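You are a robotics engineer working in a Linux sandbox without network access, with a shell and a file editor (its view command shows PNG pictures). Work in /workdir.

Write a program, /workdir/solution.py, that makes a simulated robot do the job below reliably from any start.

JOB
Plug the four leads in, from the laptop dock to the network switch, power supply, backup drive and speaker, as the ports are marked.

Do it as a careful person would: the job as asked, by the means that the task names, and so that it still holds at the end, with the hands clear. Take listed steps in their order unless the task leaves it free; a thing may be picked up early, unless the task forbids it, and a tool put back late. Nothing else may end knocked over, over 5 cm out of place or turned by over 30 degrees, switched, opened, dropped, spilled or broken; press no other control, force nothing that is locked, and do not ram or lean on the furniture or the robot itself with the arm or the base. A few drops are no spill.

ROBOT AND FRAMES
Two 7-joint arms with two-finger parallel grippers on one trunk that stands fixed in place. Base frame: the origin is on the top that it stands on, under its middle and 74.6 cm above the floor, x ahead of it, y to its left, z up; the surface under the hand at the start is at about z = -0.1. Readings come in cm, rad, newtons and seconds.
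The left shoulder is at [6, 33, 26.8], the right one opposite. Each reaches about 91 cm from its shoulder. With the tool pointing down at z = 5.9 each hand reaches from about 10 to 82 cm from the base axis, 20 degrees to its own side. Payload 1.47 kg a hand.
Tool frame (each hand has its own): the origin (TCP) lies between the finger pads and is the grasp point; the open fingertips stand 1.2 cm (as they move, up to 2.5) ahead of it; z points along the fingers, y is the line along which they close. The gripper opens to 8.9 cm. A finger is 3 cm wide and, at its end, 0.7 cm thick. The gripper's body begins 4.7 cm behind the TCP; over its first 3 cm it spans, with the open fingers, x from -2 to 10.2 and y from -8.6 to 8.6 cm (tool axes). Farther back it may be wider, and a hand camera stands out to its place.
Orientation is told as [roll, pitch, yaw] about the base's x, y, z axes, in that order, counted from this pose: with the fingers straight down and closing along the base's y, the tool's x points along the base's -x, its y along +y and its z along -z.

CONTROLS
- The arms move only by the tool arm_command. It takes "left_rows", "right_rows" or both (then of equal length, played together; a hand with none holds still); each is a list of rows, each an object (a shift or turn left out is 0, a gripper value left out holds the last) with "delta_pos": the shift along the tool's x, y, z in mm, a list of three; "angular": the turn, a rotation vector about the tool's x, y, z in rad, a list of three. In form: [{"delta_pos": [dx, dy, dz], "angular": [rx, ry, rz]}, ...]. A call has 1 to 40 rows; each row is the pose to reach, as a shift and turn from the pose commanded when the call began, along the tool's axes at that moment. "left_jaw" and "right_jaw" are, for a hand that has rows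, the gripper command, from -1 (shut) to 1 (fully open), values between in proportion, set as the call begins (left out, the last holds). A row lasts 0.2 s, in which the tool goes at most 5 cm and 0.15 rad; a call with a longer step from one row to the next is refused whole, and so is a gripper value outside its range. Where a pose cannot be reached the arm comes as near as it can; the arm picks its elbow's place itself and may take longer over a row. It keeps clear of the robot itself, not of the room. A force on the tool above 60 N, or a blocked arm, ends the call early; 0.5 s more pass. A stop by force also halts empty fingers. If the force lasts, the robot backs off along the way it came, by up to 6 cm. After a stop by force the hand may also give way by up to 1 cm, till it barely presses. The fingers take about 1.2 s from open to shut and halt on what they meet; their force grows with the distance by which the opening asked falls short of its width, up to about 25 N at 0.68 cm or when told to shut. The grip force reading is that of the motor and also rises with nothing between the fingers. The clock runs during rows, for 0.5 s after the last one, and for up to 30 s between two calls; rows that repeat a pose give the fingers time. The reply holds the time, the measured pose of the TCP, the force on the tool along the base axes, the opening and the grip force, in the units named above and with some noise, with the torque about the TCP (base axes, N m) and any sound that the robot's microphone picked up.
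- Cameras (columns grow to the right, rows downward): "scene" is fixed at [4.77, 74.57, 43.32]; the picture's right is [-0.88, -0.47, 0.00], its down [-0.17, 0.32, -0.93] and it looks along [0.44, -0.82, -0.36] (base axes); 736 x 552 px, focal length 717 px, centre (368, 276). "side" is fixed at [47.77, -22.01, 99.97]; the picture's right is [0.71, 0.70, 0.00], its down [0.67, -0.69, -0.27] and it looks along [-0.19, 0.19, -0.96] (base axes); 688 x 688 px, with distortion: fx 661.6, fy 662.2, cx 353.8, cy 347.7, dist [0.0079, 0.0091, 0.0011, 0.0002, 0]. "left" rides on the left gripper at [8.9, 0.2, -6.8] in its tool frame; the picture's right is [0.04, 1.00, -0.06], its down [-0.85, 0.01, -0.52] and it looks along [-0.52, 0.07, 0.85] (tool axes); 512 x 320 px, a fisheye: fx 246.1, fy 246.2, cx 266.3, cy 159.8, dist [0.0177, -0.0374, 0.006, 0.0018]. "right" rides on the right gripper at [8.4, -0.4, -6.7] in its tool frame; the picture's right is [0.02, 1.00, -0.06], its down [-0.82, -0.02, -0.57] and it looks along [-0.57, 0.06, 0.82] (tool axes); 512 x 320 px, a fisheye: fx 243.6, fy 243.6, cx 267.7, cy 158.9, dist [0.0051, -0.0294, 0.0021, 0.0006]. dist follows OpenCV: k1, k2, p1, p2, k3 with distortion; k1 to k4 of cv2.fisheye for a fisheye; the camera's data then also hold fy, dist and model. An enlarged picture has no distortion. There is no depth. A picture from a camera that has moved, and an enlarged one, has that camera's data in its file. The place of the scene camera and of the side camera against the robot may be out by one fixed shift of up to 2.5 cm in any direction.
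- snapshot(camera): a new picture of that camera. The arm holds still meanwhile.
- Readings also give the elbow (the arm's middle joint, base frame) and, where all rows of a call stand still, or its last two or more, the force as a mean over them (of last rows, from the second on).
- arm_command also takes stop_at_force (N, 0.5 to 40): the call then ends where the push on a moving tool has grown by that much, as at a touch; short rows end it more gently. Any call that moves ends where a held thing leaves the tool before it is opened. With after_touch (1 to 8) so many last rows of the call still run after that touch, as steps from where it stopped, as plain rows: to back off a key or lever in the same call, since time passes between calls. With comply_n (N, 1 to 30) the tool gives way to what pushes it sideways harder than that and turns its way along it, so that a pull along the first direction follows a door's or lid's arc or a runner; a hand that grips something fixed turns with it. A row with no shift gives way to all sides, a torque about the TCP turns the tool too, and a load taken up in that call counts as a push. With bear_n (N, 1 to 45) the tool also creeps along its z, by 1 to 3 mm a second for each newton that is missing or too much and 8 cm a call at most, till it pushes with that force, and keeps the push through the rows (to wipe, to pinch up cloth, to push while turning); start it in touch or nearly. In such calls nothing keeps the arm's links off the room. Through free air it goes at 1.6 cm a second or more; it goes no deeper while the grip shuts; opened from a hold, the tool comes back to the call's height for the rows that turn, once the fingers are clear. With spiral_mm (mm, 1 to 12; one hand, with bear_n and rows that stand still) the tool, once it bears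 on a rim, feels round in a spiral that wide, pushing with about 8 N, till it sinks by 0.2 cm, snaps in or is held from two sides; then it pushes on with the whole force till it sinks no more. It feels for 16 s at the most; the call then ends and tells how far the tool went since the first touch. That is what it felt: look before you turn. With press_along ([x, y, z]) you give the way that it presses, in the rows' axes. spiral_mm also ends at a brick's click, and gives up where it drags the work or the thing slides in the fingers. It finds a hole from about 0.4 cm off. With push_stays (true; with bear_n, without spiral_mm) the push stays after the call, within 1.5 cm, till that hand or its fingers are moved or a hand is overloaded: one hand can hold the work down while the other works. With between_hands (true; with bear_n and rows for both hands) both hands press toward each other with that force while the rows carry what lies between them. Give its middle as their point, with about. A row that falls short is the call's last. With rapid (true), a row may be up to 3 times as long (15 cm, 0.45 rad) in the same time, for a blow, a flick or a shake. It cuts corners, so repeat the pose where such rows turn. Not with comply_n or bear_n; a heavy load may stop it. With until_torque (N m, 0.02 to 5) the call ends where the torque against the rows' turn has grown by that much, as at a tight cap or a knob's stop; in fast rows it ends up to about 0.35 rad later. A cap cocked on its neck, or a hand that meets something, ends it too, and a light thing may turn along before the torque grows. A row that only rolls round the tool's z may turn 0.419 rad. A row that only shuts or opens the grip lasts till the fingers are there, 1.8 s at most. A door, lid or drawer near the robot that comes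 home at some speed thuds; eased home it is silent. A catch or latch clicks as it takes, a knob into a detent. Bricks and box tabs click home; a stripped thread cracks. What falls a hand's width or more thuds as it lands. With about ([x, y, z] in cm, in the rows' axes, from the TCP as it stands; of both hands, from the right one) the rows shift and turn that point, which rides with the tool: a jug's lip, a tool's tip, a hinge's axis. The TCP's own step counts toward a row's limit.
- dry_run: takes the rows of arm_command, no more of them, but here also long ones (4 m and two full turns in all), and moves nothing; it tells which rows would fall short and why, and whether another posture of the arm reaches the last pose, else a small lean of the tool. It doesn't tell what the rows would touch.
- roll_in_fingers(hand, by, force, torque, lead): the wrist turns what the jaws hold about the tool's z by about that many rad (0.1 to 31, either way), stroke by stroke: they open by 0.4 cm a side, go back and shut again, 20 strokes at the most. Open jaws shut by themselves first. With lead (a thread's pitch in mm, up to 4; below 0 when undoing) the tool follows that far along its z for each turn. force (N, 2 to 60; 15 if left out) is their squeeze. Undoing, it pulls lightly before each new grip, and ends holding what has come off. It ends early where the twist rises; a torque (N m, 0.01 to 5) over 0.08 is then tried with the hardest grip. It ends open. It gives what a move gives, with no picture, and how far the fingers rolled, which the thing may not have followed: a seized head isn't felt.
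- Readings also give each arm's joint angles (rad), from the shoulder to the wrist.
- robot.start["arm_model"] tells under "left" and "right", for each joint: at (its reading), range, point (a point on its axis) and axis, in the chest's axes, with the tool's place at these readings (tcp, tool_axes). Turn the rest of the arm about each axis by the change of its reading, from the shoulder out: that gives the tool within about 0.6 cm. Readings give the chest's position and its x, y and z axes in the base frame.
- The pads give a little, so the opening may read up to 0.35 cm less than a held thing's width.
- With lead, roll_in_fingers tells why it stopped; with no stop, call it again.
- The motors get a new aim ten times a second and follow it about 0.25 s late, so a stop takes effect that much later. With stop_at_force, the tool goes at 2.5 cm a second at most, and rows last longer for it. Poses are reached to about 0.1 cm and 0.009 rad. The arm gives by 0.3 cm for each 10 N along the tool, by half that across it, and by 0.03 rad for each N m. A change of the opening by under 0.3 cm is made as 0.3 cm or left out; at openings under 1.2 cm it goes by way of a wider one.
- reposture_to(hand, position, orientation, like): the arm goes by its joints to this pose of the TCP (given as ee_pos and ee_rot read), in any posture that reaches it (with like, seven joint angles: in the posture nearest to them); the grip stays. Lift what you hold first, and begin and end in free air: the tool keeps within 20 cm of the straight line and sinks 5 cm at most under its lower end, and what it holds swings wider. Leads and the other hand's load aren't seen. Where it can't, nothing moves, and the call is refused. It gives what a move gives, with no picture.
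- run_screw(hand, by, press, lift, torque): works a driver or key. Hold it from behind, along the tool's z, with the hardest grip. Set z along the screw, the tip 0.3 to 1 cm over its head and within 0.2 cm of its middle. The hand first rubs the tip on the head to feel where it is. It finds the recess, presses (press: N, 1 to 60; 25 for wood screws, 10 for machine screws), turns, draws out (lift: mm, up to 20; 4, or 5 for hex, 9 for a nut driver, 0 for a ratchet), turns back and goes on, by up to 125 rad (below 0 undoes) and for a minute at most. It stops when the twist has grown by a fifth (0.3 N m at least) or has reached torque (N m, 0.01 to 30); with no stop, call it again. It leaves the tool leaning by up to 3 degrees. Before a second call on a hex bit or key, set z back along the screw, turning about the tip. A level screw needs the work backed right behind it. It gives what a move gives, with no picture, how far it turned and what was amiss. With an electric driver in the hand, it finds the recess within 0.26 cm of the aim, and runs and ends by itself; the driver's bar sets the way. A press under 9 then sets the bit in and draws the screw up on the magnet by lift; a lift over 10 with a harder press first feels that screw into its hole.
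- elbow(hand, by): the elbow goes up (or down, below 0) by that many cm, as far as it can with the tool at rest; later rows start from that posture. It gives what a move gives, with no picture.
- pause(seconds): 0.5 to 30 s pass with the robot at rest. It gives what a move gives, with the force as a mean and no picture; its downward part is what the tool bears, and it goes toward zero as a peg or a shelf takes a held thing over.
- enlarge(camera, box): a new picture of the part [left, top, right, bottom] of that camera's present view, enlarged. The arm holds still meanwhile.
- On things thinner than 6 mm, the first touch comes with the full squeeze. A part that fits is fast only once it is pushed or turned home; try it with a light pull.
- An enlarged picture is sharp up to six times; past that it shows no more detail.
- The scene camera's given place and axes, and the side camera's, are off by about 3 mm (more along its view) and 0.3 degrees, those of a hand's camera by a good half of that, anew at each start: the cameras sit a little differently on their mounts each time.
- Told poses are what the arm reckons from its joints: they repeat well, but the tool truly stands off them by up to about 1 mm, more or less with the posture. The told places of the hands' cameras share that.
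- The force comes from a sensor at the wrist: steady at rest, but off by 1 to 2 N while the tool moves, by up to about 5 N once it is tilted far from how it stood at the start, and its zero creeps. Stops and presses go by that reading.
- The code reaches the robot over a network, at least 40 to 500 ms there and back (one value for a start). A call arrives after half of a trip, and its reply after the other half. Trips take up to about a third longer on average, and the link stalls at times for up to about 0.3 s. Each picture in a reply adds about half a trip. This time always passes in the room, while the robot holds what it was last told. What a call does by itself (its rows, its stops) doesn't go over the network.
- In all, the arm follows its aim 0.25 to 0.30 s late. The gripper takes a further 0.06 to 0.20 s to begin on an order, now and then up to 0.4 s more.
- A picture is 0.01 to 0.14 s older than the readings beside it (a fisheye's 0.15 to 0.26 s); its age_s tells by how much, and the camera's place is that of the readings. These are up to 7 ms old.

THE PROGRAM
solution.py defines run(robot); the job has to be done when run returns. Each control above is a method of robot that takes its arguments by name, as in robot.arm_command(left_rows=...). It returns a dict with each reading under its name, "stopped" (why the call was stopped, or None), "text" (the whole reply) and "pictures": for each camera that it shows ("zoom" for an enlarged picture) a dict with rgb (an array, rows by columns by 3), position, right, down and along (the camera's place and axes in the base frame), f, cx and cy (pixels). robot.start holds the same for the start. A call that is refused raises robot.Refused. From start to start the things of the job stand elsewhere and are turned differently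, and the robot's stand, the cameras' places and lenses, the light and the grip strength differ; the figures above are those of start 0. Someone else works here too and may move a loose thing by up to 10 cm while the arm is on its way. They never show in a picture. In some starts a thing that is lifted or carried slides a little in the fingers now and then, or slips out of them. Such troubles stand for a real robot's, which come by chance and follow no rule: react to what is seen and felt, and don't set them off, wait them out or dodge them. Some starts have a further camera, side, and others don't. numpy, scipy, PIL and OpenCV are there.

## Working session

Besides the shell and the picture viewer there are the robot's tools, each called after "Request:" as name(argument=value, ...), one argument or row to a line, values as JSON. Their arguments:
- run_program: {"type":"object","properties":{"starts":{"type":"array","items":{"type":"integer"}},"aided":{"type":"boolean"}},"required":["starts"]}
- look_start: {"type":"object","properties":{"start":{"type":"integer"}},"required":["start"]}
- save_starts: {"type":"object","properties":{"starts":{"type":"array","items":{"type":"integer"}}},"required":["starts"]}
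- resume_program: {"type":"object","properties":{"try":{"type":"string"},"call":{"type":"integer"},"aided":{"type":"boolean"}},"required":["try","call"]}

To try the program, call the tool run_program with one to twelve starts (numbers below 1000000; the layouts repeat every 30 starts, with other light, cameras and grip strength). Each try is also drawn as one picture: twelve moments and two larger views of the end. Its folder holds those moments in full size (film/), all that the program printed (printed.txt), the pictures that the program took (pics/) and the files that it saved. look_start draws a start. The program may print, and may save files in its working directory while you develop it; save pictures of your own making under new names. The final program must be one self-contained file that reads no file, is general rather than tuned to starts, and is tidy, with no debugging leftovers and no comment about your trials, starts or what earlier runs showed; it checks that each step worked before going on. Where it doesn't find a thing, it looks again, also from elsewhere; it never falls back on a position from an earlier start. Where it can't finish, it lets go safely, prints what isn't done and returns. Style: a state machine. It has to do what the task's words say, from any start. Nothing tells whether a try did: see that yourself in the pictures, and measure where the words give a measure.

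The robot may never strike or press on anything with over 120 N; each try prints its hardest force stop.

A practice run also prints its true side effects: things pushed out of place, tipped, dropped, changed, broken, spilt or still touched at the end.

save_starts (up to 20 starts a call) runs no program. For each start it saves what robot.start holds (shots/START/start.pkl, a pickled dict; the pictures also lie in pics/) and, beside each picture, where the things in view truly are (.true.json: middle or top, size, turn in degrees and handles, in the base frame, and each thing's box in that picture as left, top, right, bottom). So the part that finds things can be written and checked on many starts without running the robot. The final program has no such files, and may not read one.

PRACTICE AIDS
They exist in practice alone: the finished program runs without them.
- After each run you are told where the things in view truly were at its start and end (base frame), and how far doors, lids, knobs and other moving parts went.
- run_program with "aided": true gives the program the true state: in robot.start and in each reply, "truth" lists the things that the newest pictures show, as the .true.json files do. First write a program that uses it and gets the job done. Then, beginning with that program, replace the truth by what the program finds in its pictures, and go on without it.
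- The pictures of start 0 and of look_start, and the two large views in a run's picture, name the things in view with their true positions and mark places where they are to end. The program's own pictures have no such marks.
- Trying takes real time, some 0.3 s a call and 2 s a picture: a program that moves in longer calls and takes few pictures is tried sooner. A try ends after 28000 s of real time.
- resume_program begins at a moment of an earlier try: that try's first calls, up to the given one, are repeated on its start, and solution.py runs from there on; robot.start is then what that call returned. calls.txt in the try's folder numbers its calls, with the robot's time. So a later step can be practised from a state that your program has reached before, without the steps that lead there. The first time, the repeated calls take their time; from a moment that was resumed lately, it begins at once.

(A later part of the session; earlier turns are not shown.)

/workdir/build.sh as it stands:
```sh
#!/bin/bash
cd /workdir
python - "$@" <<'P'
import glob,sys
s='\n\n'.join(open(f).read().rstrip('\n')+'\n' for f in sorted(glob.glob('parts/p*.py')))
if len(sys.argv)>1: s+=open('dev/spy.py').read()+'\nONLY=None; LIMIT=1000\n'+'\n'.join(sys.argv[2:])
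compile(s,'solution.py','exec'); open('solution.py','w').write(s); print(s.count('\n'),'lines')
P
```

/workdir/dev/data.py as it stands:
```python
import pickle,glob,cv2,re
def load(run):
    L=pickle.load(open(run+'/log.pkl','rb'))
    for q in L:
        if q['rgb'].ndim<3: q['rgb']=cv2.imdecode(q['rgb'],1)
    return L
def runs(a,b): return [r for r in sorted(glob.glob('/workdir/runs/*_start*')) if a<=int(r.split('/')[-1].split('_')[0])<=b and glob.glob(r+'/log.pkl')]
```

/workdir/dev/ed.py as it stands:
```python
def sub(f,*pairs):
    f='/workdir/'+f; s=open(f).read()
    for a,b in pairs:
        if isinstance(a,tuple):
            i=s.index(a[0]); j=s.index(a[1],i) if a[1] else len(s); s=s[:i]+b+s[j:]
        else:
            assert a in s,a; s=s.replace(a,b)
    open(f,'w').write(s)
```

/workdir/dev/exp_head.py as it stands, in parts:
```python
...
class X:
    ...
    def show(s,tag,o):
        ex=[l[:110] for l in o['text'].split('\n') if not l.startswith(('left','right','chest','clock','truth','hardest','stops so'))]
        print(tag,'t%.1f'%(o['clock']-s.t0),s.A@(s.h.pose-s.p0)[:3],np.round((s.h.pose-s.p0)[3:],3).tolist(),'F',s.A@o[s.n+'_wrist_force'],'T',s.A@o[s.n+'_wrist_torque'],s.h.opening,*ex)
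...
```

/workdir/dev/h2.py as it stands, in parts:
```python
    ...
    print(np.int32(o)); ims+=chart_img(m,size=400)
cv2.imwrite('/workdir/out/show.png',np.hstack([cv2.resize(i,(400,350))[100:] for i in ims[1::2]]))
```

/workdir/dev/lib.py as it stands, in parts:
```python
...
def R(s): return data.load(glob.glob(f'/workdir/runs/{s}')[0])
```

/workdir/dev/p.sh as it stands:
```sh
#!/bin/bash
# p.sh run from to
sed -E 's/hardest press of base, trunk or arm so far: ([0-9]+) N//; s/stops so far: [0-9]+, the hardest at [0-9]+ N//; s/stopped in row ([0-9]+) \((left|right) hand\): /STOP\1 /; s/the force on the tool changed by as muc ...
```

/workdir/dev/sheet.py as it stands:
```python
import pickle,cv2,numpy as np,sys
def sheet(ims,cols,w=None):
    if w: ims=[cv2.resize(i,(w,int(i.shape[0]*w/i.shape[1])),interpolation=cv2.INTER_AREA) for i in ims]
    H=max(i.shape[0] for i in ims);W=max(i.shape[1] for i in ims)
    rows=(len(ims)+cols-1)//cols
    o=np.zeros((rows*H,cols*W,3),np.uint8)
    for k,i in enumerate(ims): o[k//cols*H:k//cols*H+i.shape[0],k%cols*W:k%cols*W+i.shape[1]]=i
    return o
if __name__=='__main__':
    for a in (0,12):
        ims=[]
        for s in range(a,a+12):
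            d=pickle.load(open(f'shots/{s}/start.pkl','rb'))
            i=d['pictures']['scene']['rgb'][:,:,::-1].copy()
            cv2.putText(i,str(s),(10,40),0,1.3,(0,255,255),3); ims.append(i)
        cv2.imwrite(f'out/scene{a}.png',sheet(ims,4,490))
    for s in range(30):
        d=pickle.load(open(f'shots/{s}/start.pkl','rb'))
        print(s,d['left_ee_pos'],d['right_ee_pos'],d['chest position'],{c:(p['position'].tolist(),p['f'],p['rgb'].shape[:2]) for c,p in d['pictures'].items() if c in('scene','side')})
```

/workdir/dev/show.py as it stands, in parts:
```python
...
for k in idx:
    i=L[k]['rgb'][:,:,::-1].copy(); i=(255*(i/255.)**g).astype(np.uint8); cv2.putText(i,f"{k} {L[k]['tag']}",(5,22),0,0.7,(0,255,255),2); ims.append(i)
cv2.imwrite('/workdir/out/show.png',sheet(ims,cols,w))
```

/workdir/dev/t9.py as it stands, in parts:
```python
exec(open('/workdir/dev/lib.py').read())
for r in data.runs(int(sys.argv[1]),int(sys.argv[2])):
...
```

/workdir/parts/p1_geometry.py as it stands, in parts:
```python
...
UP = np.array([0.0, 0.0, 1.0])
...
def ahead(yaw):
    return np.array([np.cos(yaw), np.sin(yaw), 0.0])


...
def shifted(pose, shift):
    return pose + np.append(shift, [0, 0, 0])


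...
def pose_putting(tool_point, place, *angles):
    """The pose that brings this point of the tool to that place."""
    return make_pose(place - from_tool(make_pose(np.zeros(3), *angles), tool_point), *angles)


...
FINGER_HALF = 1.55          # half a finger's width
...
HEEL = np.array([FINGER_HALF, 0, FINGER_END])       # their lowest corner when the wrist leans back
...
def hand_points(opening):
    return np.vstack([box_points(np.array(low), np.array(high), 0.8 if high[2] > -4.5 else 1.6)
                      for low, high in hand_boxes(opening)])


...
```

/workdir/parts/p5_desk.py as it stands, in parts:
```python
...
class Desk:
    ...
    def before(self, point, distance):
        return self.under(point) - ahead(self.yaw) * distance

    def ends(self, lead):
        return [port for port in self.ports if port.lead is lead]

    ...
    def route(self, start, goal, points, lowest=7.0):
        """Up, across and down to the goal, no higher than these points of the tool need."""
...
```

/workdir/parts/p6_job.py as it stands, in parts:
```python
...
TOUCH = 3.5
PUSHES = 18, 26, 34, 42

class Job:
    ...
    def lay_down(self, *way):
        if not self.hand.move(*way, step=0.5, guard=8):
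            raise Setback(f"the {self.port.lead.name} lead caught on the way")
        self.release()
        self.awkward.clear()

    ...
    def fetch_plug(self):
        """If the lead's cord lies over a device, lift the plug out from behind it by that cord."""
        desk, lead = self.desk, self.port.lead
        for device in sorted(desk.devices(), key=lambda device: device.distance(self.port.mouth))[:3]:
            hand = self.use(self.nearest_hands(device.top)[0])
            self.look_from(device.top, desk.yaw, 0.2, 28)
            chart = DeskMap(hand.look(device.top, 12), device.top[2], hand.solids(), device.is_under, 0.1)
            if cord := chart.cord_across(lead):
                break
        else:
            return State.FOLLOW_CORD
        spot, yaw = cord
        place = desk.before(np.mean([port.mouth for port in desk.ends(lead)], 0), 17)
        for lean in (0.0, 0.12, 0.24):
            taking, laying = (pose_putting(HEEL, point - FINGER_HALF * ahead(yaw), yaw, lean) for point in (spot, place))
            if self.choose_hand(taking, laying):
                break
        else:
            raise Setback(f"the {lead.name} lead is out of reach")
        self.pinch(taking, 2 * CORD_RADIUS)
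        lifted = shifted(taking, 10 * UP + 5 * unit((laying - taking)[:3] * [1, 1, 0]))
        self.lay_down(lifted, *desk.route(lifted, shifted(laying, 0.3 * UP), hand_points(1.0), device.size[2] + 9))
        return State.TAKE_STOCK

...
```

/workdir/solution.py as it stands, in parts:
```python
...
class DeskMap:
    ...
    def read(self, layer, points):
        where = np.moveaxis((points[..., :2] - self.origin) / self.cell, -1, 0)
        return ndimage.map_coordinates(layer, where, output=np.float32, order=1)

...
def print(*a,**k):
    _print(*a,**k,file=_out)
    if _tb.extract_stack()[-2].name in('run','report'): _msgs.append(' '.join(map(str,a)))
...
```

Request:
run_program(
  starts=[172,132,136,138,139,140,143,144,145,146,147,149],
)

```text
start 172: the program crashed; ended at 148 s after 88 calls; force stops 0; side effects: dock network lead b is still touched; picture: runs/032_start172/film.png
truly, at the start (base frame, cm): network lead middle [45.2, 6.7, 2.5]; network plug middle [60.4, -3.9, 0.5], turned -63.0 degrees; network plug middle [46.6, 24.4, 0.5], turned -65.0 degrees; power lead middle [36.7, 10.9, 0.4]; power plug middle [46.4, 4.0, 0.4], turned -120.0 degrees; power plug middle [40.7, 13.4, 0.5], turned -123.0 degrees; drive lead middle [31.8, -10.6, 0.1]; drive plug middle [39.7, -12.3, 0.3], turned -154.0 degrees; drive plug middle [32.3, -21.2, 0.3], turned -149.0 degrees; sound lead middle [31.1, -13.4, 0.1]; sound plug middle [42.9, -1.3, 0.4], turned -147.0 degrees; sound plug middle [41.5, -27.1, 0.4], turned -67.0 degrees
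truly, at the end (base frame, cm): network lead middle [47.3, 12.2, 3.0]; network plug middle [60.2, -3.3, 0.5], turned -83.0 degrees; network plug middle [46.4, 32.9, 2.9], turned -90.0 degrees; power lead middle [44.6, 19.1, 0.4]; power plug middle [47.2, 8.9, 0.4], turned -3.0 degrees; power plug middle [41.7, 14.4, 0.4], turned 20.0 degrees; drive lead middle [31.8, -10.6, 0.1]; drive plug middle [39.7, -12.3, 0.3], turned -154.0 degrees; drive plug middle [32.3, -21.2, 0.3], turned -149.0 degrees; sound lead middle [31.1, -13.4, 0.1]; sound plug middle [42.9, -1.3, 0.4], turned -147.0 degrees; sound plug middle [41.5, -27.1, 0.4], turned -67.0 degrees
F.n
END t 148 cpu 17; WANT 47.7,1.7 47.4,32.8 47.3,5.9 47.2,18.3 47.4,-7.3 47.7,-19.7 47.8,-2.9 48.2,-34.1 z2.9 x1
Traceback (most recent call last):
  File "solution.py", line 1527, in run
    try: job.run()
         ~~~~~~~^^
  File "solution.py", line 996, in run
    state = getattr(self, state.name.lower())()
  File "solution.py", line 1503, in f
    o=g()
  File "solution.py", line 1387, in enter_port
    hand.ease_in(GENTLE_PUSH * inward, tip)
                 ^^^^^^^^^^^
NameError: name 'GENTLE_PUSH' is not defined

start 132: the program crashed; ended at 86 s after 51 calls; force stops 0; side effects: dock network lead a is still touched; picture: runs/032_start132/film.png
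truly, at the start (base frame, cm): network lead middle [20.8, 40.9, 0.0]; network plug middle [24.4, 23.5, 0.5], turned -65.0 degrees; network plug middle [37.8, 55.6, 0.5], turned -98.0 degrees; power lead middle [25.0, 34.3, 0.1]; power plug middle [31.0, 27.7, 0.4], turned -87.0 degrees; power plug middle [33.3, 38.5, 0.4], turned -117.0 degrees; drive lead middle [34.3, 5.9, 0.0]; drive plug middle [43.3, 8.8, 0.3], turned -106.0 degrees; drive plug middle [40.2, -0.9, 0.3], turned -108.0 degrees; sound lead middle [31.3, 4.0, 0.0]; sound plug middle [42.5, 27.5, 0.4], turned -50.0 degrees; sound plug middle [38.5, -12.4, 0.4], turned -48.0 degrees
truly, at the end (base frame, cm): network lead middle [29.0, 39.3, 0.7]; network plug middle [43.2, 22.0, 2.7], turned -83.0 degrees; network plug middle [37.8, 55.6, 0.5], turned -98.0 degrees; power lead middle [25.0, 34.3, 0.1]; power plug middle [31.0, 27.7, 0.4], turned -87.0 degrees; power plug middle [33.3, 38.5, 0.4], turned -117.0 degrees; drive lead middle [34.3, 5.9, 0.0]; drive plug middle [43.3, 8.8, 0.3], turned -106.0 degrees; drive plug middle [40.2, -0.9, 0.3], turned -108.0 degrees; sound lead middle [31.3, 4.0, 0.0]; sound plug middle [42.5, 27.5, 0.4], turned -50.0 degrees; sound plug middle [38.5, -12.4, 0.4], turned -48.0 degrees
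.n
END t 86 cpu 14; WANT 43.9,22.0 40.2,53.1 43.1,26.2 41.6,38.6 44.6,13.3 46.3,0.9 44.5,17.6 48.3,-13.5 z2.9 x1
Traceback (most recent call last):
  File "solution.py", line 1527, in run
    try: job.run()
         ~~~~~~~^^
  File "solution.py", line 996, in run
    state = getattr(self, state.name.lower())()
  File "solution.py", line 1503, in f
    o=g()
  File "solution.py", line 1387, in enter_port
    hand.ease_in(GENTLE_PUSH * inward, tip)
                 ^^^^^^^^^^^
NameError: name 'GENTLE_PUSH' is not defined

start 136: the program crashed; ended at 77 s after 46 calls; force stops 0; side effects: dock network lead a is still touched; picture: runs/032_start136/film.png
truly, at the start (base frame, cm): network lead middle [24.5, 24.6, -0.7]; network plug middle [33.0, 9.1, -0.3], turned -64.0 degrees; network plug middle [35.9, 39.2, -0.3], turned -140.0 degrees; power lead middle [28.2, 7.4, -0.2]; power plug middle [36.4, 2.9, -0.3], turned -81.0 degrees; power plug middle [33.5, 17.4, -0.3], turned -56.0 degrees; drive lead middle [30.0, -16.8, -0.7]; drive plug middle [35.7, -9.2, -0.4], turned -54.0 degrees; drive plug middle [36.7, -15.9, -0.4], turned -29.0 degrees; sound lead middle [25.1, -14.2, -0.7]; sound plug middle [35.2, 0.4, -0.3], turned -108.0 degrees; sound plug middle [38.2, -33.5, -0.3], turned -106.0 degrees
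truly, at the end (base frame, cm): network lead middle [27.2, 21.9, -0.4]; network plug middle [39.7, 3.2, 2.1], turned -89.0 degrees; network plug middle [35.8, 39.0, -0.3], turned -123.0 degrees; power lead middle [28.2, 7.5, 0.0]; power plug middle [36.4, 2.8, -0.3], turned -81.0 degrees; power plug middle [33.5, 17.4, -0.3], turned -60.0 degrees; drive lead middle [30.0, -16.8, -0.7]; drive plug middle [35.7, -9.2, -0.4], turned -54.0 degrees; drive plug middle [36.7, -15.9, -0.4], turned -29.0 degrees; sound lead middle [25.1, -14.2, -0.7]; sound plug middle [35.2, 0.4, -0.3], turned -107.0 degrees; sound plug middle [38.2, -33.5, -0.3], turned -106.0 degrees
.n
END t 77 cpu 12; WANT 40.5,3.2 40.2,34.4 40.2,7.5 40.1,19.9 40.3,-5.8 40.6,-18.0 40.6,-1.2 41.0,-32.4 z2.1 x1
Traceback (most recent call last):
  File "solution.py", line 1527, in run
    try: job.run()
         ~~~~~~~^^
  File "solution.py", line 996, in run
    state = getattr(self, state.name.lower())()
  File "solution.py", line 1503, in f
    o=g()
  File "solution.py", line 1387, in enter_port
    hand.ease_in(GENTLE_PUSH * inward, tip)
                 ^^^^^^^^^^^
NameError: name 'GENTLE_PUSH' is not defined

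start 138: the program crashed; ended at 77 s after 46 calls; force stops 0; side effects: dock network lead a is still touched; picture: runs/032_start138/film.png
truly, at the start (base frame, cm): network lead middle [30.9, 25.6, -0.4]; network plug middle [42.8, 13.2, 0.0], turned -99.0 degrees; network plug middle [43.2, 45.2, 0.0], turned -61.0 degrees; power lead middle [28.1, 16.2, -0.2]; power plug middle [34.0, 7.2, 0.0], turned -108.0 degrees; power plug middle [36.2, 22.4, 0.0], turned -99.0 degrees; drive lead middle [33.1, -13.8, -0.4]; drive plug middle [42.5, -8.5, -0.1], turned -98.0 degrees; drive plug middle [37.3, -21.4, -0.1], turned -80.0 degrees; sound lead middle [25.3, -14.6, -0.4]; sound plug middle [42.4, 0.3, 0.0], turned -63.0 degrees; sound plug middle [32.5, -31.6, 0.0], turned -99.0 degrees
truly, at the end (base frame, cm): network lead middle [32.3, 24.7, 0.0]; network plug middle [45.2, 8.5, 2.4], turned -94.0 degrees; network plug middle [43.2, 45.2, 0.0], turned -60.0 degrees; power lead middle [28.1, 16.1, -0.2]; power plug middle [34.0, 7.2, 0.0], turned -108.0 degrees; power plug middle [36.2, 22.4, 0.0], turned -98.0 degrees; drive lead middle [33.1, -13.8, -0.4]; drive plug middle [42.5, -8.5, -0.1], turned -98.0 degrees; drive plug middle [37.3, -21.4, -0.1], turned -80.0 degrees; sound lead middle [25.3, -14.6, -0.4]; sound plug middle [42.4, 0.3, 0.0], turned -63.0 degrees; sound plug middle [32.5, -31.6, 0.0], turned -99.0 degrees
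.n
END t 77 cpu 12; WANT 46.0,8.3 48.4,39.4 46.1,12.8 46.9,24.9 44.9,-0.4 44.2,-12.6 45.6,4.0 43.4,-27.1 z2.4 x1
Traceback (most recent call last):
  File "solution.py", line 1527, in run
    try: job.run()
         ~~~~~~~^^
  File "solution.py", line 996, in run
    state = getattr(self, state.name.lower())()
  File "solution.py", line 1503, in f
    o=g()
  File "solution.py", line 1387, in enter_port
    hand.ease_in(GENTLE_PUSH * inward, tip)
                 ^^^^^^^^^^^
NameError: name 'GENTLE_PUSH' is not defined

start 139: the program crashed; ended at 90 s after 50 calls; force stops 0; side effects: dock network lead a is still touched; picture: runs/032_start139/film.png
truly, at the start (base frame, cm): network lead middle [24.3, 16.3, 0.1]; network plug middle [41.1, 5.5, 0.5], turned -72.0 degrees; network plug middle [33.7, 30.4, 0.5], turned -97.0 degrees; power lead middle [25.6, 18.5, 0.1]; power plug middle [26.8, 14.9, 0.4], turned -59.0 degrees; power plug middle [37.2, 18.6, 0.4], turned -109.0 degrees; drive lead middle [31.1, -12.5, 0.1]; drive plug middle [38.8, -4.7, 0.3], turned -60.0 degrees; drive plug middle [36.8, -14.4, 0.3], turned -49.0 degrees; sound lead middle [18.6, -16.3, 0.1]; sound plug middle [30.2, -1.4, 0.4], turned -84.0 degrees; sound plug middle [33.0, -30.8, 0.4], turned -84.0 degrees
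truly, at the end (base frame, cm): network lead middle [24.3, 16.6, 0.5]; network plug middle [41.6, 5.3, 2.8], turned -89.0 degrees; network plug middle [33.7, 30.4, 0.5], turned -96.0 degrees; power lead middle [25.6, 18.5, 0.1]; power plug middle [26.8, 14.9, 0.4], turned -59.0 degrees; power plug middle [37.2, 18.6, 0.4], turned -109.0 degrees; drive lead middle [31.1, -12.5, 0.1]; drive plug middle [38.8, -4.7, 0.3], turned -60.0 degrees; drive plug middle [36.8, -14.4, 0.3], turned -49.0 degrees; sound lead middle [18.6, -16.3, 0.1]; sound plug middle [30.2, -1.4, 0.4], turned -84.0 degrees; sound plug middle [33.0, -30.8, 0.4], turned -84.0 degrees
.n
END t 90 cpu 15; WANT 42.6,5.3 41.9,36.5 42.1,9.5 41.9,22.0 42.4,-3.5 42.8,-15.9 42.6,0.8 43.4,-30.4 z2.9 x1
Traceback (most recent call last):
  File "solution.py", line 1527, in run
    try: job.run()
         ~~~~~~~^^
  File "solution.py", line 996, in run
    state = getattr(self, state.name.lower())()
  File "solution.py", line 1503, in f
    o=g()
  File "solution.py", line 1387, in enter_port
    hand.ease_in(GENTLE_PUSH * inward, tip)
                 ^^^^^^^^^^^
NameError: name 'GENTLE_PUSH' is not defined

start 140: the program crashed; ended at 127 s after 64 calls; force stops 0; side effects: dock network lead a is still touched; picture: runs/032_start140/film.png
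truly, at the start (base frame, cm): network lead middle [26.3, 13.8, -0.3]; network plug middle [40.7, 2.0, 0.1], turned -46.0 degrees; network plug middle [32.0, 36.2, 0.1], turned -57.0 degrees; power lead middle [27.3, 15.6, -0.2]; power plug middle [31.2, 7.4, 0.1], turned -94.0 degrees; power plug middle [36.5, 18.9, 0.1], turned -109.0 degrees; drive lead middle [27.8, -11.5, -0.1]; drive plug middle [36.5, -8.8, 0.0], turned -112.0 degrees; drive plug middle [33.2, -19.9, 0.0], turned -113.0 degrees; sound lead middle [27.9, -19.5, -0.2]; sound plug middle [38.4, -3.1, 0.1], turned -96.0 degrees; sound plug middle [42.0, -34.0, 0.1], turned -91.0 degrees
truly, at the end (base frame, cm): network lead middle [25.3, 12.9, 0.1]; network plug middle [41.1, 2.8, 2.5], turned -80.0 degrees; network plug middle [31.5, 35.0, 0.1], turned -41.0 degrees; power lead middle [27.3, 15.6, -0.2]; power plug middle [31.2, 7.4, 0.1], turned -94.0 degrees; power plug middle [36.5, 18.9, 0.1], turned -109.0 degrees; drive lead middle [27.8, -11.5, -0.1]; drive plug middle [36.5, -8.8, 0.0], turned -112.0 degrees; drive plug middle [33.2, -19.9, 0.0], turned -113.0 degrees; sound lead middle [27.9, -19.5, -0.2]; sound plug middle [38.4, -3.1, 0.1], turned -96.0 degrees; sound plug middle [42.0, -34.0, 0.1], turned -91.0 degrees
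F.n
END t 126 cpu 14; WANT 42.0,2.9 36.6,33.8 41.0,7.1 38.8,19.4 43.2,-6.0 45.3,-18.0 42.8,-1.4 48.1,-32.2 z2.6 x1
Traceback (most recent call last):
  File "solution.py", line 1527, in run
    try: job.run()
         ~~~~~~~^^
  File "solution.py", line 996, in run
    state = getattr(self, state.name.lower())()
  File "solution.py", line 1503, in f
    o=g()
  File "solution.py", line 1387, in enter_port
    hand.ease_in(GENTLE_PUSH * inward, tip)
                 ^^^^^^^^^^^
NameError: name 'GENTLE_PUSH' is not defined

start 143: the program crashed; ended at 72 s after 42 calls; force stops 0; side effects: dock network lead a is still touched; picture: runs/032_start143/film.png
truly, at the start (base frame, cm): network lead middle [26.1, 14.5, -0.2]; network plug middle [41.2, -2.2, 0.2], turned -90.0 degrees; network plug middle [34.1, 25.5, 0.2], turned -110.0 degrees; power lead middle [28.8, 14.0, -0.1]; power plug middle [29.3, 6.1, 0.2], turned -143.0 degrees; power plug middle [38.9, 11.5, 0.2], turned -101.0 degrees; drive lead middle [26.8, -14.1, 0.0]; drive plug middle [27.7, -4.3, 0.1], turned -31.0 degrees; drive plug middle [36.1, -16.7, 0.1], turned -125.0 degrees; sound lead middle [30.2, -20.2, -0.1]; sound plug middle [38.5, -12.5, 0.2], turned -146.0 degrees; sound plug middle [43.7, -37.5, 0.2], turned -144.0 degrees
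truly, at the end (base frame, cm): network lead middle [26.7, 14.5, 0.2]; network plug middle [43.4, 0.4, 2.6], turned -86.0 degrees; network plug middle [34.1, 25.5, 0.2], turned -111.0 degrees; power lead middle [28.8, 14.0, -0.1]; power plug middle [29.3, 6.1, 0.2], turned -143.0 degrees; power plug middle [38.9, 11.5, 0.2], turned -101.0 degrees; drive lead middle [26.8, -14.1, 0.0]; drive plug middle [27.7, -4.3, 0.1], turned -31.0 degrees; drive plug middle [36.1, -16.7, 0.1], turned -125.0 degrees; sound lead middle [30.2, -20.2, -0.1]; sound plug middle [38.5, -12.5, 0.2], turned -146.0 degrees; sound plug middle [43.7, -37.5, 0.2], turned -144.0 degrees
.n
END t 72 cpu 10; WANT 44.2,0.5 42.2,31.3 43.8,4.7 43.0,17.2 44.4,-8.6 45.3,-20.8 44.6,-4.0 46.4,-35.1 z2.7 x1
Traceback (most recent call last):
  File "solution.py", line 1527, in run
    try: job.run()
         ~~~~~~~^^
  File "solution.py", line 996, in run
    state = getattr(self, state.name.lower())()
  File "solution.py", line 1503, in f
    o=g()
  File "solution.py", line 1387, in enter_port
    hand.ease_in(GENTLE_PUSH * inward, tip)
                 ^^^^^^^^^^^
NameError: name 'GENTLE_PUSH' is not defined

start 144: the program crashed; ended at 88 s after 54 calls; force stops 0; side effects: dock sound lead a is still touched; picture: runs/032_start144/film.png
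truly, at the start (base frame, cm): network lead middle [29.5, 18.0, -0.1]; network plug middle [32.6, 2.0, 0.3], turned -59.0 degrees; network plug middle [46.0, 31.0, 0.3], turned -136.0 degrees; power lead middle [33.1, 13.8, -0.1]; power plug middle [42.4, 7.2, 0.2], turned -118.0 degrees; power plug middle [37.7, 19.8, 0.2], turned -101.0 degrees; drive lead middle [30.0, -7.9, -0.1]; drive plug middle [42.1, -5.3, 0.1], turned -96.0 degrees; drive plug middle [29.7, -17.3, 0.2], turned -144.0 degrees; sound lead middle [32.7, -13.8, 0.0]; sound plug middle [46.4, 1.2, 0.2], turned -97.0 degrees; sound plug middle [45.3, -29.3, 0.2], turned -108.0 degrees
truly, at the end (base frame, cm): network lead middle [29.5, 18.0, -0.1]; network plug middle [32.6, 2.0, 0.3], turned -59.0 degrees; network plug middle [46.0, 31.0, 0.3], turned -136.0 degrees; power lead middle [33.1, 13.8, -0.1]; power plug middle [42.4, 7.2, 0.2], turned -118.0 degrees; power plug middle [37.7, 19.8, 0.2], turned -101.0 degrees; drive lead middle [30.0, -7.8, -0.1]; drive plug middle [42.1, -5.2, 0.1], turned -96.0 degrees; drive plug middle [29.6, -17.4, 0.2], turned -144.0 degrees; sound lead middle [32.5, -15.3, 0.3]; sound plug middle [46.9, -2.1, 2.6], turned -89.0 degrees; sound plug middle [45.3, -29.3, 0.2], turned -108.0 degrees
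.s
END t 88 cpu 15; WANT 47.5,2.3 47.1,33.5 47.2,6.6 47.1,19.0 47.4,-6.5 47.6,-18.9 47.7,-2.1 48.2,-33.3 z2.7 x1
Traceback (most recent call last):
  File "solution.py", line 1527, in run
    try: job.run()
         ~~~~~~~^^
  File "solution.py", line 996, in run
    state = getattr(self, state.name.lower())()
  File "solution.py", line 1503, in f
    o=g()
  File "solution.py", line 1387, in enter_port
    hand.ease_in(GENTLE_PUSH * inward, tip)
                 ^^^^^^^^^^^
NameError: name 'GENTLE_PUSH' is not defined

start 145: the program crashed; ended at 116 s after 65 calls; force stops 0; side effects: dock network lead a is still touched; picture: runs/032_start145/film.png
truly, at the start (base frame, cm): network lead middle [19.9, 5.3, 0.1]; network plug middle [36.8, -9.7, 0.5], turned -52.0 degrees; network plug middle [19.4, 23.6, 0.5], turned -59.0 degrees; power lead middle [31.6, 10.4, 0.1]; power plug middle [37.6, 8.3, 0.4], turned -25.0 degrees; power plug middle [35.3, 21.2, 0.4], turned -68.0 degrees; drive lead middle [42.6, -24.2, 0.1]; drive plug middle [45.5, -19.3, 0.3], turned -83.0 degrees; drive plug middle [53.3, -25.3, 0.3], turned -62.0 degrees; sound lead middle [35.4, -21.2, 0.1]; sound plug middle [44.7, -6.7, 0.4], turned -87.0 degrees; sound plug middle [50.8, -36.9, 0.4], turned -87.0 degrees
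truly, at the end (base frame, cm): network lead middle [21.8, 8.5, 0.4]; network plug middle [44.7, -1.2, 2.7], turned -76.0 degrees; network plug middle [19.4, 23.6, 0.5], turned -61.0 degrees; power lead middle [31.6, 10.4, 0.1]; power plug middle [37.6, 8.3, 0.4], turned -25.0 degrees; power plug middle [35.3, 21.2, 0.4], turned -68.0 degrees; drive lead middle [42.6, -24.2, 0.1]; drive plug middle [45.5, -19.3, 0.3], turned -83.0 degrees; drive plug middle [53.3, -25.3, 0.3], turned -62.0 degrees; sound lead middle [35.4, -21.3, 0.1]; sound plug middle [44.7, -6.7, 0.4], turned -87.0 degrees; sound plug middle [50.8, -36.9, 0.4], turned -87.0 degrees
F.n
END t 116 cpu 13; WANT 45.4,-1.0 37.8,29.0 44.1,3.1 41.1,15.1 47.2,-9.8 50.3,-21.7 46.5,-5.3 54.0,-35.5 z2.9 x1
Traceback (most recent call last):
  File "solution.py", line 1527, in run
    try: job.run()
         ~~~~~~~^^
  File "solution.py", line 996, in run
    state = getattr(self, state.name.lower())()
  File "solution.py", line 1503, in f
    o=g()
  File "solution.py", line 1387, in enter_port
    hand.ease_in(GENTLE_PUSH * inward, tip)
                 ^^^^^^^^^^^
NameError: name 'GENTLE_PUSH' is not defined

start 146: the program crashed; ended at 76 s after 46 calls; force stops 0; side effects: dock network lead a is still touched; picture: runs/032_start146/film.png
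truly, at the start (base frame, cm): network lead middle [22.5, 35.8, -0.3]; network plug middle [37.8, 19.2, 0.1], turned -118.0 degrees; network plug middle [29.7, 51.3, 0.1], turned -120.0 degrees; power lead middle [28.7, 32.9, -0.3]; power plug middle [37.7, 29.3, 0.1], turned -82.0 degrees; power plug middle [34.9, 38.0, 0.1], turned -95.0 degrees; drive lead middle [34.5, -0.1, -0.3]; drive plug middle [36.9, 4.3, 0.0], turned -120.0 degrees; drive plug middle [45.0, -6.0, 0.0], turned -90.0 degrees; sound lead middle [27.8, -5.8, -0.3]; sound plug middle [40.2, 10.5, 0.1], turned -102.0 degrees; sound plug middle [37.8, -20.5, 0.1], turned -54.0 degrees
truly, at the end (base frame, cm): network lead middle [26.9, 33.0, 0.0]; network plug middle [44.5, 18.7, 2.4], turned -85.0 degrees; network plug middle [29.8, 51.2, 0.1], turned -102.0 degrees; power lead middle [28.7, 32.9, -0.3]; power plug middle [37.7, 29.3, 0.1], turned -82.0 degrees; power plug middle [34.9, 38.0, 0.1], turned -95.0 degrees; drive lead middle [34.5, -0.1, -0.3]; drive plug middle [36.9, 4.3, 0.0], turned -120.0 degrees; drive plug middle [45.0, -6.0, 0.0], turned -90.0 degrees; sound lead middle [27.8, -5.8, -0.3]; sound plug middle [40.2, 10.5, 0.1], turned -102.0 degrees; sound plug middle [37.8, -20.5, 0.1], turned -54.0 degrees
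.n
END t 76 cpu 11; WANT 45.3,18.8 42.5,49.6 44.6,23.1 43.6,35.5 45.7,9.8 46.9,-2.4 45.7,14.4 48.4,-16.8 z2.5 x1
Traceback (most recent call last):
  File "solution.py", line 1527, in run
    try: job.run()
         ~~~~~~~^^
  File "solution.py", line 996, in run
    state = getattr(self, state.name.lower())()
  File "solution.py", line 1503, in f
    o=g()
  File "solution.py", line 1387, in enter_port
    hand.ease_in(GENTLE_PUSH * inward, tip)
                 ^^^^^^^^^^^
NameError: name 'GENTLE_PUSH' is not defined

start 147: the program crashed; ended at 79 s after 46 calls; force stops 0; side effects: dock network lead a is still touched; picture: runs/032_start147/film.png
truly, at the start (base frame, cm): network lead middle [27.2, 22.1, -0.1]; network plug middle [42.3, 4.7, 0.3], turned -89.0 degrees; network plug middle [32.8, 39.9, 0.3], turned -124.0 degrees; power lead middle [32.0, 18.5, 0.0]; power plug middle [42.4, 13.1, 0.3], turned -115.0 degrees; power plug middle [35.7, 24.6, 0.3], turned -86.0 degrees; drive lead middle [38.1, -14.3, -0.1]; drive plug middle [40.7, -1.9, 0.2], turned -24.0 degrees; drive plug middle [43.5, -17.9, 0.2], turned -17.0 degrees; sound lead middle [25.7, -19.7, -0.1]; sound plug middle [34.8, -4.6, 0.3], turned -64.0 degrees; sound plug middle [40.9, -32.7, 0.3], turned -100.0 degrees
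truly, at the end (base frame, cm): network lead middle [28.0, 21.6, 0.3]; network plug middle [43.9, 5.6, 2.7], turned -76.0 degrees; network plug middle [32.8, 39.9, 0.3], turned -118.0 degrees; power lead middle [32.0, 18.5, 0.0]; power plug middle [42.4, 13.1, 0.3], turned -115.0 degrees; power plug middle [35.7, 24.6, 0.3], turned -86.0 degrees; drive lead middle [38.1, -14.3, -0.1]; drive plug middle [40.7, -1.9, 0.2], turned -24.0 degrees; drive plug middle [43.5, -17.9, 0.2], turned -17.0 degrees; sound lead middle [25.7, -19.7, -0.1]; sound plug middle [34.8, -4.6, 0.3], turned -64.0 degrees; sound plug middle [40.9, -32.7, 0.3], turned -100.0 degrees
.n
END t 79 cpu 13; WANT 44.8,5.9 36.9,36.1 43.3,10.0 40.3,21.9 46.6,-2.7 49.9,-14.6 45.9,1.7 53.9,-28.5 z2.8 x1
Traceback (most recent call last):
  File "solution.py", line 1527, in run
    try: job.run()
         ~~~~~~~^^
  File "solution.py", line 996, in run
    state = getattr(self, state.name.lower())()
  File "solution.py", line 1503, in f
    o=g()
  File "solution.py", line 1387, in enter_port
    hand.ease_in(GENTLE_PUSH * inward, tip)
                 ^^^^^^^^^^^
NameError: name 'GENTLE_PUSH' is not defined

start 149: the program crashed; ended at 101 s after 55 calls; force stops 0; side effects: dock sound lead a is still touched; picture: runs/032_start149/film.png
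truly, at the start (base frame, cm): network lead middle [20.5, 19.0, -0.2]; network plug middle [31.5, -1.0, 0.1], turned -125.0 degrees; network plug middle [34.1, 33.0, 0.1], turned -90.0 degrees; power lead middle [35.0, 24.1, -0.3]; power plug middle [39.2, 15.3, 0.1], turned -114.0 degrees; power plug middle [44.3, 26.6, 0.1], turned -114.0 degrees; drive lead middle [26.3, 3.7, -0.3]; drive plug middle [35.2, 7.5, 0.0], turned -106.0 degrees; drive plug middle [31.7, -4.4, 0.0], turned -106.0 degrees; sound lead middle [22.8, -7.3, -0.2]; sound plug middle [41.7, 5.4, 0.1], turned -115.0 degrees; sound plug middle [28.7, -23.1, 0.1], turned -115.0 degrees
truly, at the end (base frame, cm): network lead middle [20.6, 18.7, -0.2]; network plug middle [31.4, -1.3, 0.2], turned -118.0 degrees; network plug middle [34.1, 33.0, 0.1], turned -90.0 degrees; power lead middle [35.0, 24.1, -0.3]; power plug middle [39.2, 15.3, 0.1], turned -114.0 degrees; power plug middle [44.3, 26.6, 0.1], turned -114.0 degrees; drive lead middle [26.3, 3.6, -0.3]; drive plug middle [35.2, 7.5, 0.0], turned -106.0 degrees; drive plug middle [31.7, -4.4, 0.0], turned -106.0 degrees; sound lead middle [21.8, -8.6, 0.1]; sound plug middle [41.1, -0.7, 2.4], turned -104.0 degrees; sound plug middle [28.7, -23.1, 0.1], turned -115.0 degrees
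.s
END t 101 cpu 14; WANT 43.2,3.4 50.5,33.7 44.0,7.7 46.9,19.7 40.6,-5.4 37.8,-17.2 42.3,-0.9 34.7,-31.3 z2.6 x1
Traceback (most recent call last):
  File "solution.py", line 1527, in run
    try: job.run()
         ~~~~~~~^^
  File "solution.py", line 996, in run
    state = getattr(self, state.name.lower())()
  File "solution.py", line 1503, in f
    o=g()
  File "solution.py", line 1387, in enter_port
    hand.ease_in(GENTLE_PUSH * inward, tip)
                 ^^^^^^^^^^^
NameError: name 'GENTLE_PUSH' is not defined
```

```bash
cd /workdir && sed -i 's/^PUSHES = 18, 26, 34, 42/GENTLE_PUSH = 10\nPUSHES = 18, 26, 34, 42/' parts/p6_job.py && cat > dev/lint.py <<'E'
import ast,dis,builtins,types,re
src=open('/workdir/solution.py').read().split('# ======== development wrapper')[0]
code=compile(src,'solution.py','exec'); import sys; m=types.ModuleType('sol'); sys.modules['sol']=m; exec(code,m.__dict__)
def walk(c):
    for i in dis.get_instructions(c):
        if i.opname=='LOAD_GLOBAL' and i.argval not in m.__dict__ and not hasattr(builtins,i.argval): print('UNDEFINED',i.argval,c.co_name)
    for k in c.co_consts:
        if isinstance(k,types.CodeType): walk(k)
walk(code)
T=ast.parse(src)
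defs={n.name for n in ast.walk(T) if isinstance(n,(ast.FunctionDef,ast.ClassDef))}
stored={n.attr for n in ast.walk(T) if isinstance(n,ast.Attribute) and isinstance(n.ctx,ast.Store)}|{n.id for n in ast.walk(T) if isinstance(n,ast.Name) and isinstance(n.ctx,ast.Store)}
loaded={n.attr for n in ast.walk(T) if isinstance(n,ast.Attribute) and isinstance(n.ctx,ast.Load)}|{n.id for n in ast.walk(T) if isinstance(n,ast.Name) and isinstance(n.ctx,ast.Load)}
for n in ast.walk(T):
    if isinstance(n,ast.Attribute) and re.fullmatch(r'(self\.)?(self|hand|desk|port|plug|grip|lead|chart|view|State)',ast.unparse(n.value)) and n.attr not in defs|stored: print('NO ATTR',ast.unparse(n),n.lineno)
imports={(a.asname or a.name) for n in ast.walk(T) if isinstance(n,(ast.Import,ast.ImportFrom)) for a in n.names}
print('unused:',sorted((defs|stored|imports)-loaded-{s.name.lower() for s in m.State}-{'_','__init__'}))
for s in m.State: assert s.name=='DONE' or hasattr(m.Job,s.name.lower()),s
print('long lines:',sum(len(l)>120 for l in src.split('\n')))
E
echo 'python dev/lint.py' >> build.sh; ./build.sh dev "LIMIT=1300"
```

```text
1535 lines
unused: []
long lines: 11
```

Request:
run_program(
  starts=[172,132],
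)

```text
start 172: the program ran to its end; ended at 1359 s after 809 calls; force stops 0; side effects: none; picture: runs/033_start172/film.png
truly, at the start (base frame, cm): network lead middle [45.2, 6.7, 2.5]; network plug middle [60.4, -3.9, 0.5], turned -63.0 degrees; network plug middle [46.6, 24.4, 0.5], turned -65.0 degrees; power lead middle [36.7, 10.9, 0.4]; power plug middle [46.4, 4.0, 0.4], turned -120.0 degrees; power plug middle [40.7, 13.4, 0.5], turned -123.0 degrees; drive lead middle [31.8, -10.6, 0.1]; drive plug middle [39.7, -12.3, 0.3], turned -154.0 degrees; drive plug middle [32.3, -21.2, 0.3], turned -149.0 degrees; sound lead middle [31.1, -13.4, 0.1]; sound plug middle [42.9, -1.3, 0.4], turned -147.0 degrees; sound plug middle [41.5, -27.1, 0.4], turned -67.0 degrees
truly, at the end (base frame, cm): network lead middle [39.1, 13.9, 1.2]; network plug middle [36.0, 6.5, 0.5], turned 126.0 degrees; network plug middle [47.5, 32.8, 2.9], turned -87.0 degrees; power lead middle [42.0, 13.5, 4.0]; power plug middle [47.6, 6.0, 2.9], turned 90.0 degrees; power plug middle [47.4, 18.4, 2.8], turned -94.0 degrees; drive lead middle [40.5, -13.5, 1.7]; drive plug middle [47.7, -7.2, 2.8], turned -89.0 degrees; drive plug middle [47.9, -19.7, 2.8], turned -89.0 degrees; sound lead middle [35.5, -19.0, 0.8]; sound plug middle [48.0, -2.8, 2.8], turned -89.0 degrees; sound plug middle [48.4, -34.2, 2.8], turned -89.0 degrees
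F.nTFFFFF.p.p.d.d.s.sRsTCFTCFFFTCF
free_plug: the fingers came down on something x4; free_plug: there is no room to take the network lead x2; sight_plug: the network plug is not where it was seen x2; free_plug: the network lead caught on the way; Not done: the network lead is not plugged into the laptop dock.; END t 1359 cpu 159; WANT 47.7,1.6 47.4,32.8 47.5,6.0 47.3,18.3 47.6,-7.3 47.7,-19.7 47.9,-2.8 48.3,-34.2 z2.9 x1

start 132: the program ran to its end; ended at 659 s after 356 calls; force stops 0; side effects: none; picture: runs/033_start132/film.png
truly, at the start (base frame, cm): network lead middle [20.8, 40.9, 0.0]; network plug middle [24.4, 23.5, 0.5], turned -65.0 degrees; network plug middle [37.8, 55.6, 0.5], turned -98.0 degrees; power lead middle [25.0, 34.3, 0.1]; power plug middle [31.0, 27.7, 0.4], turned -87.0 degrees; power plug middle [33.3, 38.5, 0.4], turned -117.0 degrees; drive lead middle [34.3, 5.9, 0.0]; drive plug middle [43.3, 8.8, 0.3], turned -106.0 degrees; drive plug middle [40.2, -0.9, 0.3], turned -108.0 degrees; sound lead middle [31.3, 4.0, 0.0]; sound plug middle [42.5, 27.5, 0.4], turned -50.0 degrees; sound plug middle [38.5, -12.4, 0.4], turned -48.0 degrees
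truly, at the end (base frame, cm): network lead middle [33.6, 35.7, 1.5]; network plug middle [44.1, 22.1, 2.8], turned -85.0 degrees; network plug middle [40.4, 53.1, 2.8], turned -83.0 degrees; power lead middle [35.4, 31.3, 1.5]; power plug middle [43.3, 26.4, 2.8], turned -83.0 degrees; power plug middle [41.9, 38.7, 2.9], turned -83.0 degrees; drive lead middle [38.3, 6.1, 1.9]; drive plug middle [44.9, 13.3, 2.8], turned -83.0 degrees; drive plug middle [46.3, 1.0, 2.9], turned -85.0 degrees; sound lead middle [34.1, 1.4, 0.7]; sound plug middle [44.7, 17.7, 2.9], turned -83.0 degrees; sound plug middle [48.4, -13.4, 2.8], turned -83.0 degrees
.n.nF.sRsF.s.p.p.d.d
free_plug: the sound lead caught on the way; END t 659 cpu 47; WANT 43.9,22.0 40.2,53.1 43.1,26.4 41.7,38.7 44.7,13.2 46.2,0.9 44.5,17.6 48.4,-13.4 z2.9 x1
```

```bash
cd /workdir; n=$(dev/p.sh 033_172 | grep -n "== fetch_plug" | head -1 | cut -d: -f1); dev/p.sh 033_172 $n $((n+175)) | grep "== f[re]\|pic | [0-9]* | n\|g8\|g3.5\|^[a-z_]*:\|dry" | cut -c1-125 | uniq | head -60
```

```text
== fetch_plug call 121 t 200 pic 50 network laptop dock
 130 l [52.87 1.6 8.53] [-0. 0. -0.64] [-0.9 0.4 1.3] 1.35 g3.5 STOP10 touch
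 133 l [42.76 8.82 17.35] [ 0. -0. -0.64] [-0.7 0.2 -0.3] 0.29 g8 
 134 l [31.73 17.05 9.55] [ 0. 0.01 -0.64] [-1. 0.5 0.4] 0.29 g8 
 135 l [31.78 17.06 2.73] [ 0. -0.01 -0.64] [-0.6 0.1 0.1] 0.29 g8 
 pic | 51 | n [37.74 4.95] 0.87 m0.77
 pic | 54 | n [39.81 6.44] -1.93 m0.66
 pic | 57 | n [38.37 5.67] 0.96 m0.56
 pic | 62 | n [38.07 6.83] 2.29 m0.79
 pic | 63 | n [38.09 6.84] 2.29 m0.77
== free_plug call 159 t 279 pic 64 network laptop dock
 pic | 64 | n [39.99 6.35] -1.96 m0.67 | n [37.26 6.88] 0.95 m0.58 | n [34.52 2.58] -2.76 m0.55
 167 l [34.82 4.11 3.04] [-0. 0. 0.77] [-0.3 -0.1 1.7] 1.35 g3.5 STOP4 touch
free_plug: the fingers came down on something
 pic | 65 | n [37.33 4.96] 0.85 m0.75 | n [40.26 6.38] -1.88 m0.59
 pic | 69 | n [39.79 6.44] -1.93 m0.66
 pic | 76 | n [38.11 6.89] 2.26 m0.79
 pic | 77 | n [38.1 6.86] 2.29 m0.73
 pic | 78 | n [38.04 6.81] 2.28 m0.81
 pic | 79 | n [38.11 6.8 ] 2.28 m0.78
== free_plug call 193 t 330 pic 80 network laptop dock
 pic | 80 | n [39.95 6.34] -1.97 m0.68 | n [37.24 6.91] 0.88 m0.59
 201 l [34.5 4.36 2.64] [ 0. -0. 0.64] [-0.4 0.5 1.3] 1.4 g3.5 STOP8 touch
free_plug: the fingers came down on something
 pic | 81 | n [37.4 4.9] 0.84 m0.74
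 pic | 84 | n [39.78 6.42] -1.92 m0.65
 pic | 87 | n [38.84 5.18] 0.53 m0.56
 pic | 92 | n [38.04 6.87] 2.29 m0.80
 pic | 93 | n [38.09 6.87] 2.30 m0.75
== free_plug call 224 t 378 pic 94 network laptop dock
 pic | 94 | n [39.03 5.72] 0.01 m0.66
free_plug: there is no room to take the network lead
 pic | 95 | n [37.39 4.88] 0.81 m0.75 | n [40.14 6.38] -1.97 m0.59
 pic | 99 | n [39.79 6.37] -1.92 m0.65
 pic | 102 | n [38.29 5.73] 0.88 m0.55
 pic | 107 | n [38.01 6.89] 2.28 m0.80
 pic | 108 | n [38.07 6.86] 2.29 m0.75
 pic | 109 | n [38.02 6.8 ] 2.28 m0.81
 pic | 110 | n [38.11 6.81] 2.27 m0.78
 pic | 111 | n [39.9 6.6] -1.92 m0.75
 pic | 112 | n [39.84 6.63] -1.91 m0.60
== free_plug call 260 t 429 pic 114 network laptop dock
 pic | 114 | n [39.93 6.33] -1.97 m0.66 | n [37.29 6.92] 0.89 m0.57
free_plug: the fingers came down on something
 pic | 115 | n [39.99 5.3 ] -0.55 m0.77
 pic | 116 | n [39.95 5.28] -0.51 m0.57
 pic | 118 | n [39.52 6.6 ] -1.86 m0.70
```

```bash
cd /workdir && python - <<'E'
exec(open('/workdir/dev/lib.py').read())
L=R('033_start172'); F=[k for k,q in enumerate(L) if q['tag']=='free_plug']; print(F)
ims=[]
for k in [F[0],50,64,62,F[-2],F[-1]]:
    i=L[k]['rgb'][::-1,::-1,::-1].copy(); cv2.putText(i,f"{k} {L[k]['tag']}",(5,22),0,0.7,(0,255,255),2); ims.append(i)
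cv2.imwrite('out/show.png',sheet(ims,3,440))
E
```

```text
[18, 64, 80, 94, 114, 144, 235, 260, 277, 296, 320]
```

View /workdir/out/show.png

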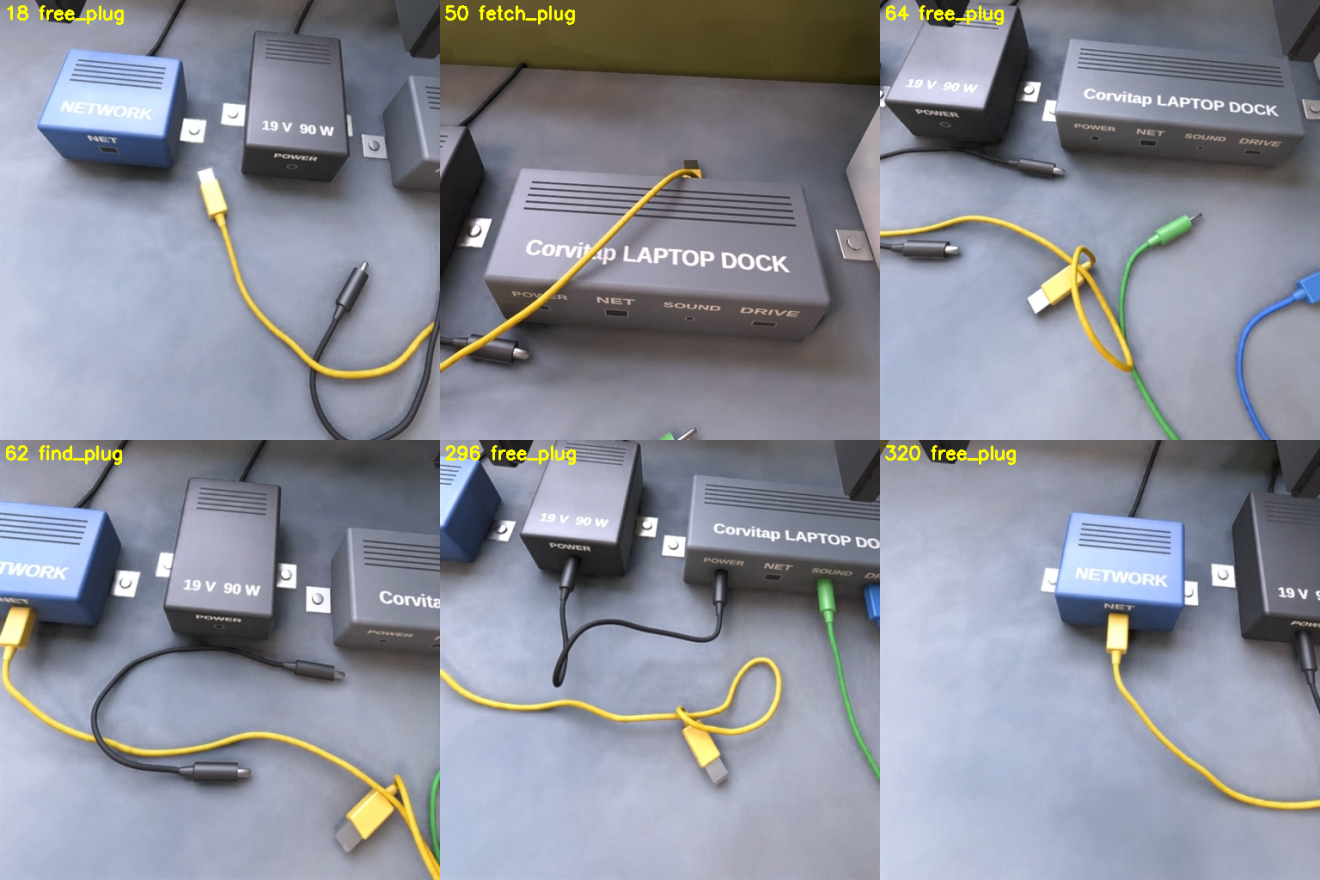

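```bash
cd /workdir && cat > /tmp/e.py <<'E'
import sys; sys.path.insert(0,'/workdir/dev')
from ed import sub
sub('parts/p6_job.py',
("""        place = desk.before(np.mean([port.mouth for port in desk.ends(lead)], 0), 17)
        for lean in (0.0, 0.12, 0.24):
            taking, laying = (pose_putting(HEEL, point - FINGER_HALF * ahead(yaw), yaw, lean) for point in (spot, place))
""","""        heels = np.array([spot, desk.before(self.port.mouth, 18)]) - FINGER_HALF * ahead(yaw)
        for lean in (0.0, 0.12, 0.24):
            taking, laying = (pose_putting(HEEL, heel, yaw, lean) for heel in heels)
"""),
("""        self.lay_down(lifted, *desk.route(lifted, shifted(laying, 0.3 * UP), hand_points(1.0), device.size[2] + 9))
""","""        over = shifted(laying, 8 * ahead(yaw) + 9 * UP)         # drawn back from there, the plug trails ahead
        way = desk.route(lifted, over, hand_points(1.0), lowest=device.size[2] + 9)
        self.lay_down(lifted, *way, shifted(laying, 0.3 * UP))
"""))
E
python /tmp/e.py; ./build.sh dev "LIMIT=1100"
```

```text
1537 lines
unused: []
long lines: 10
```

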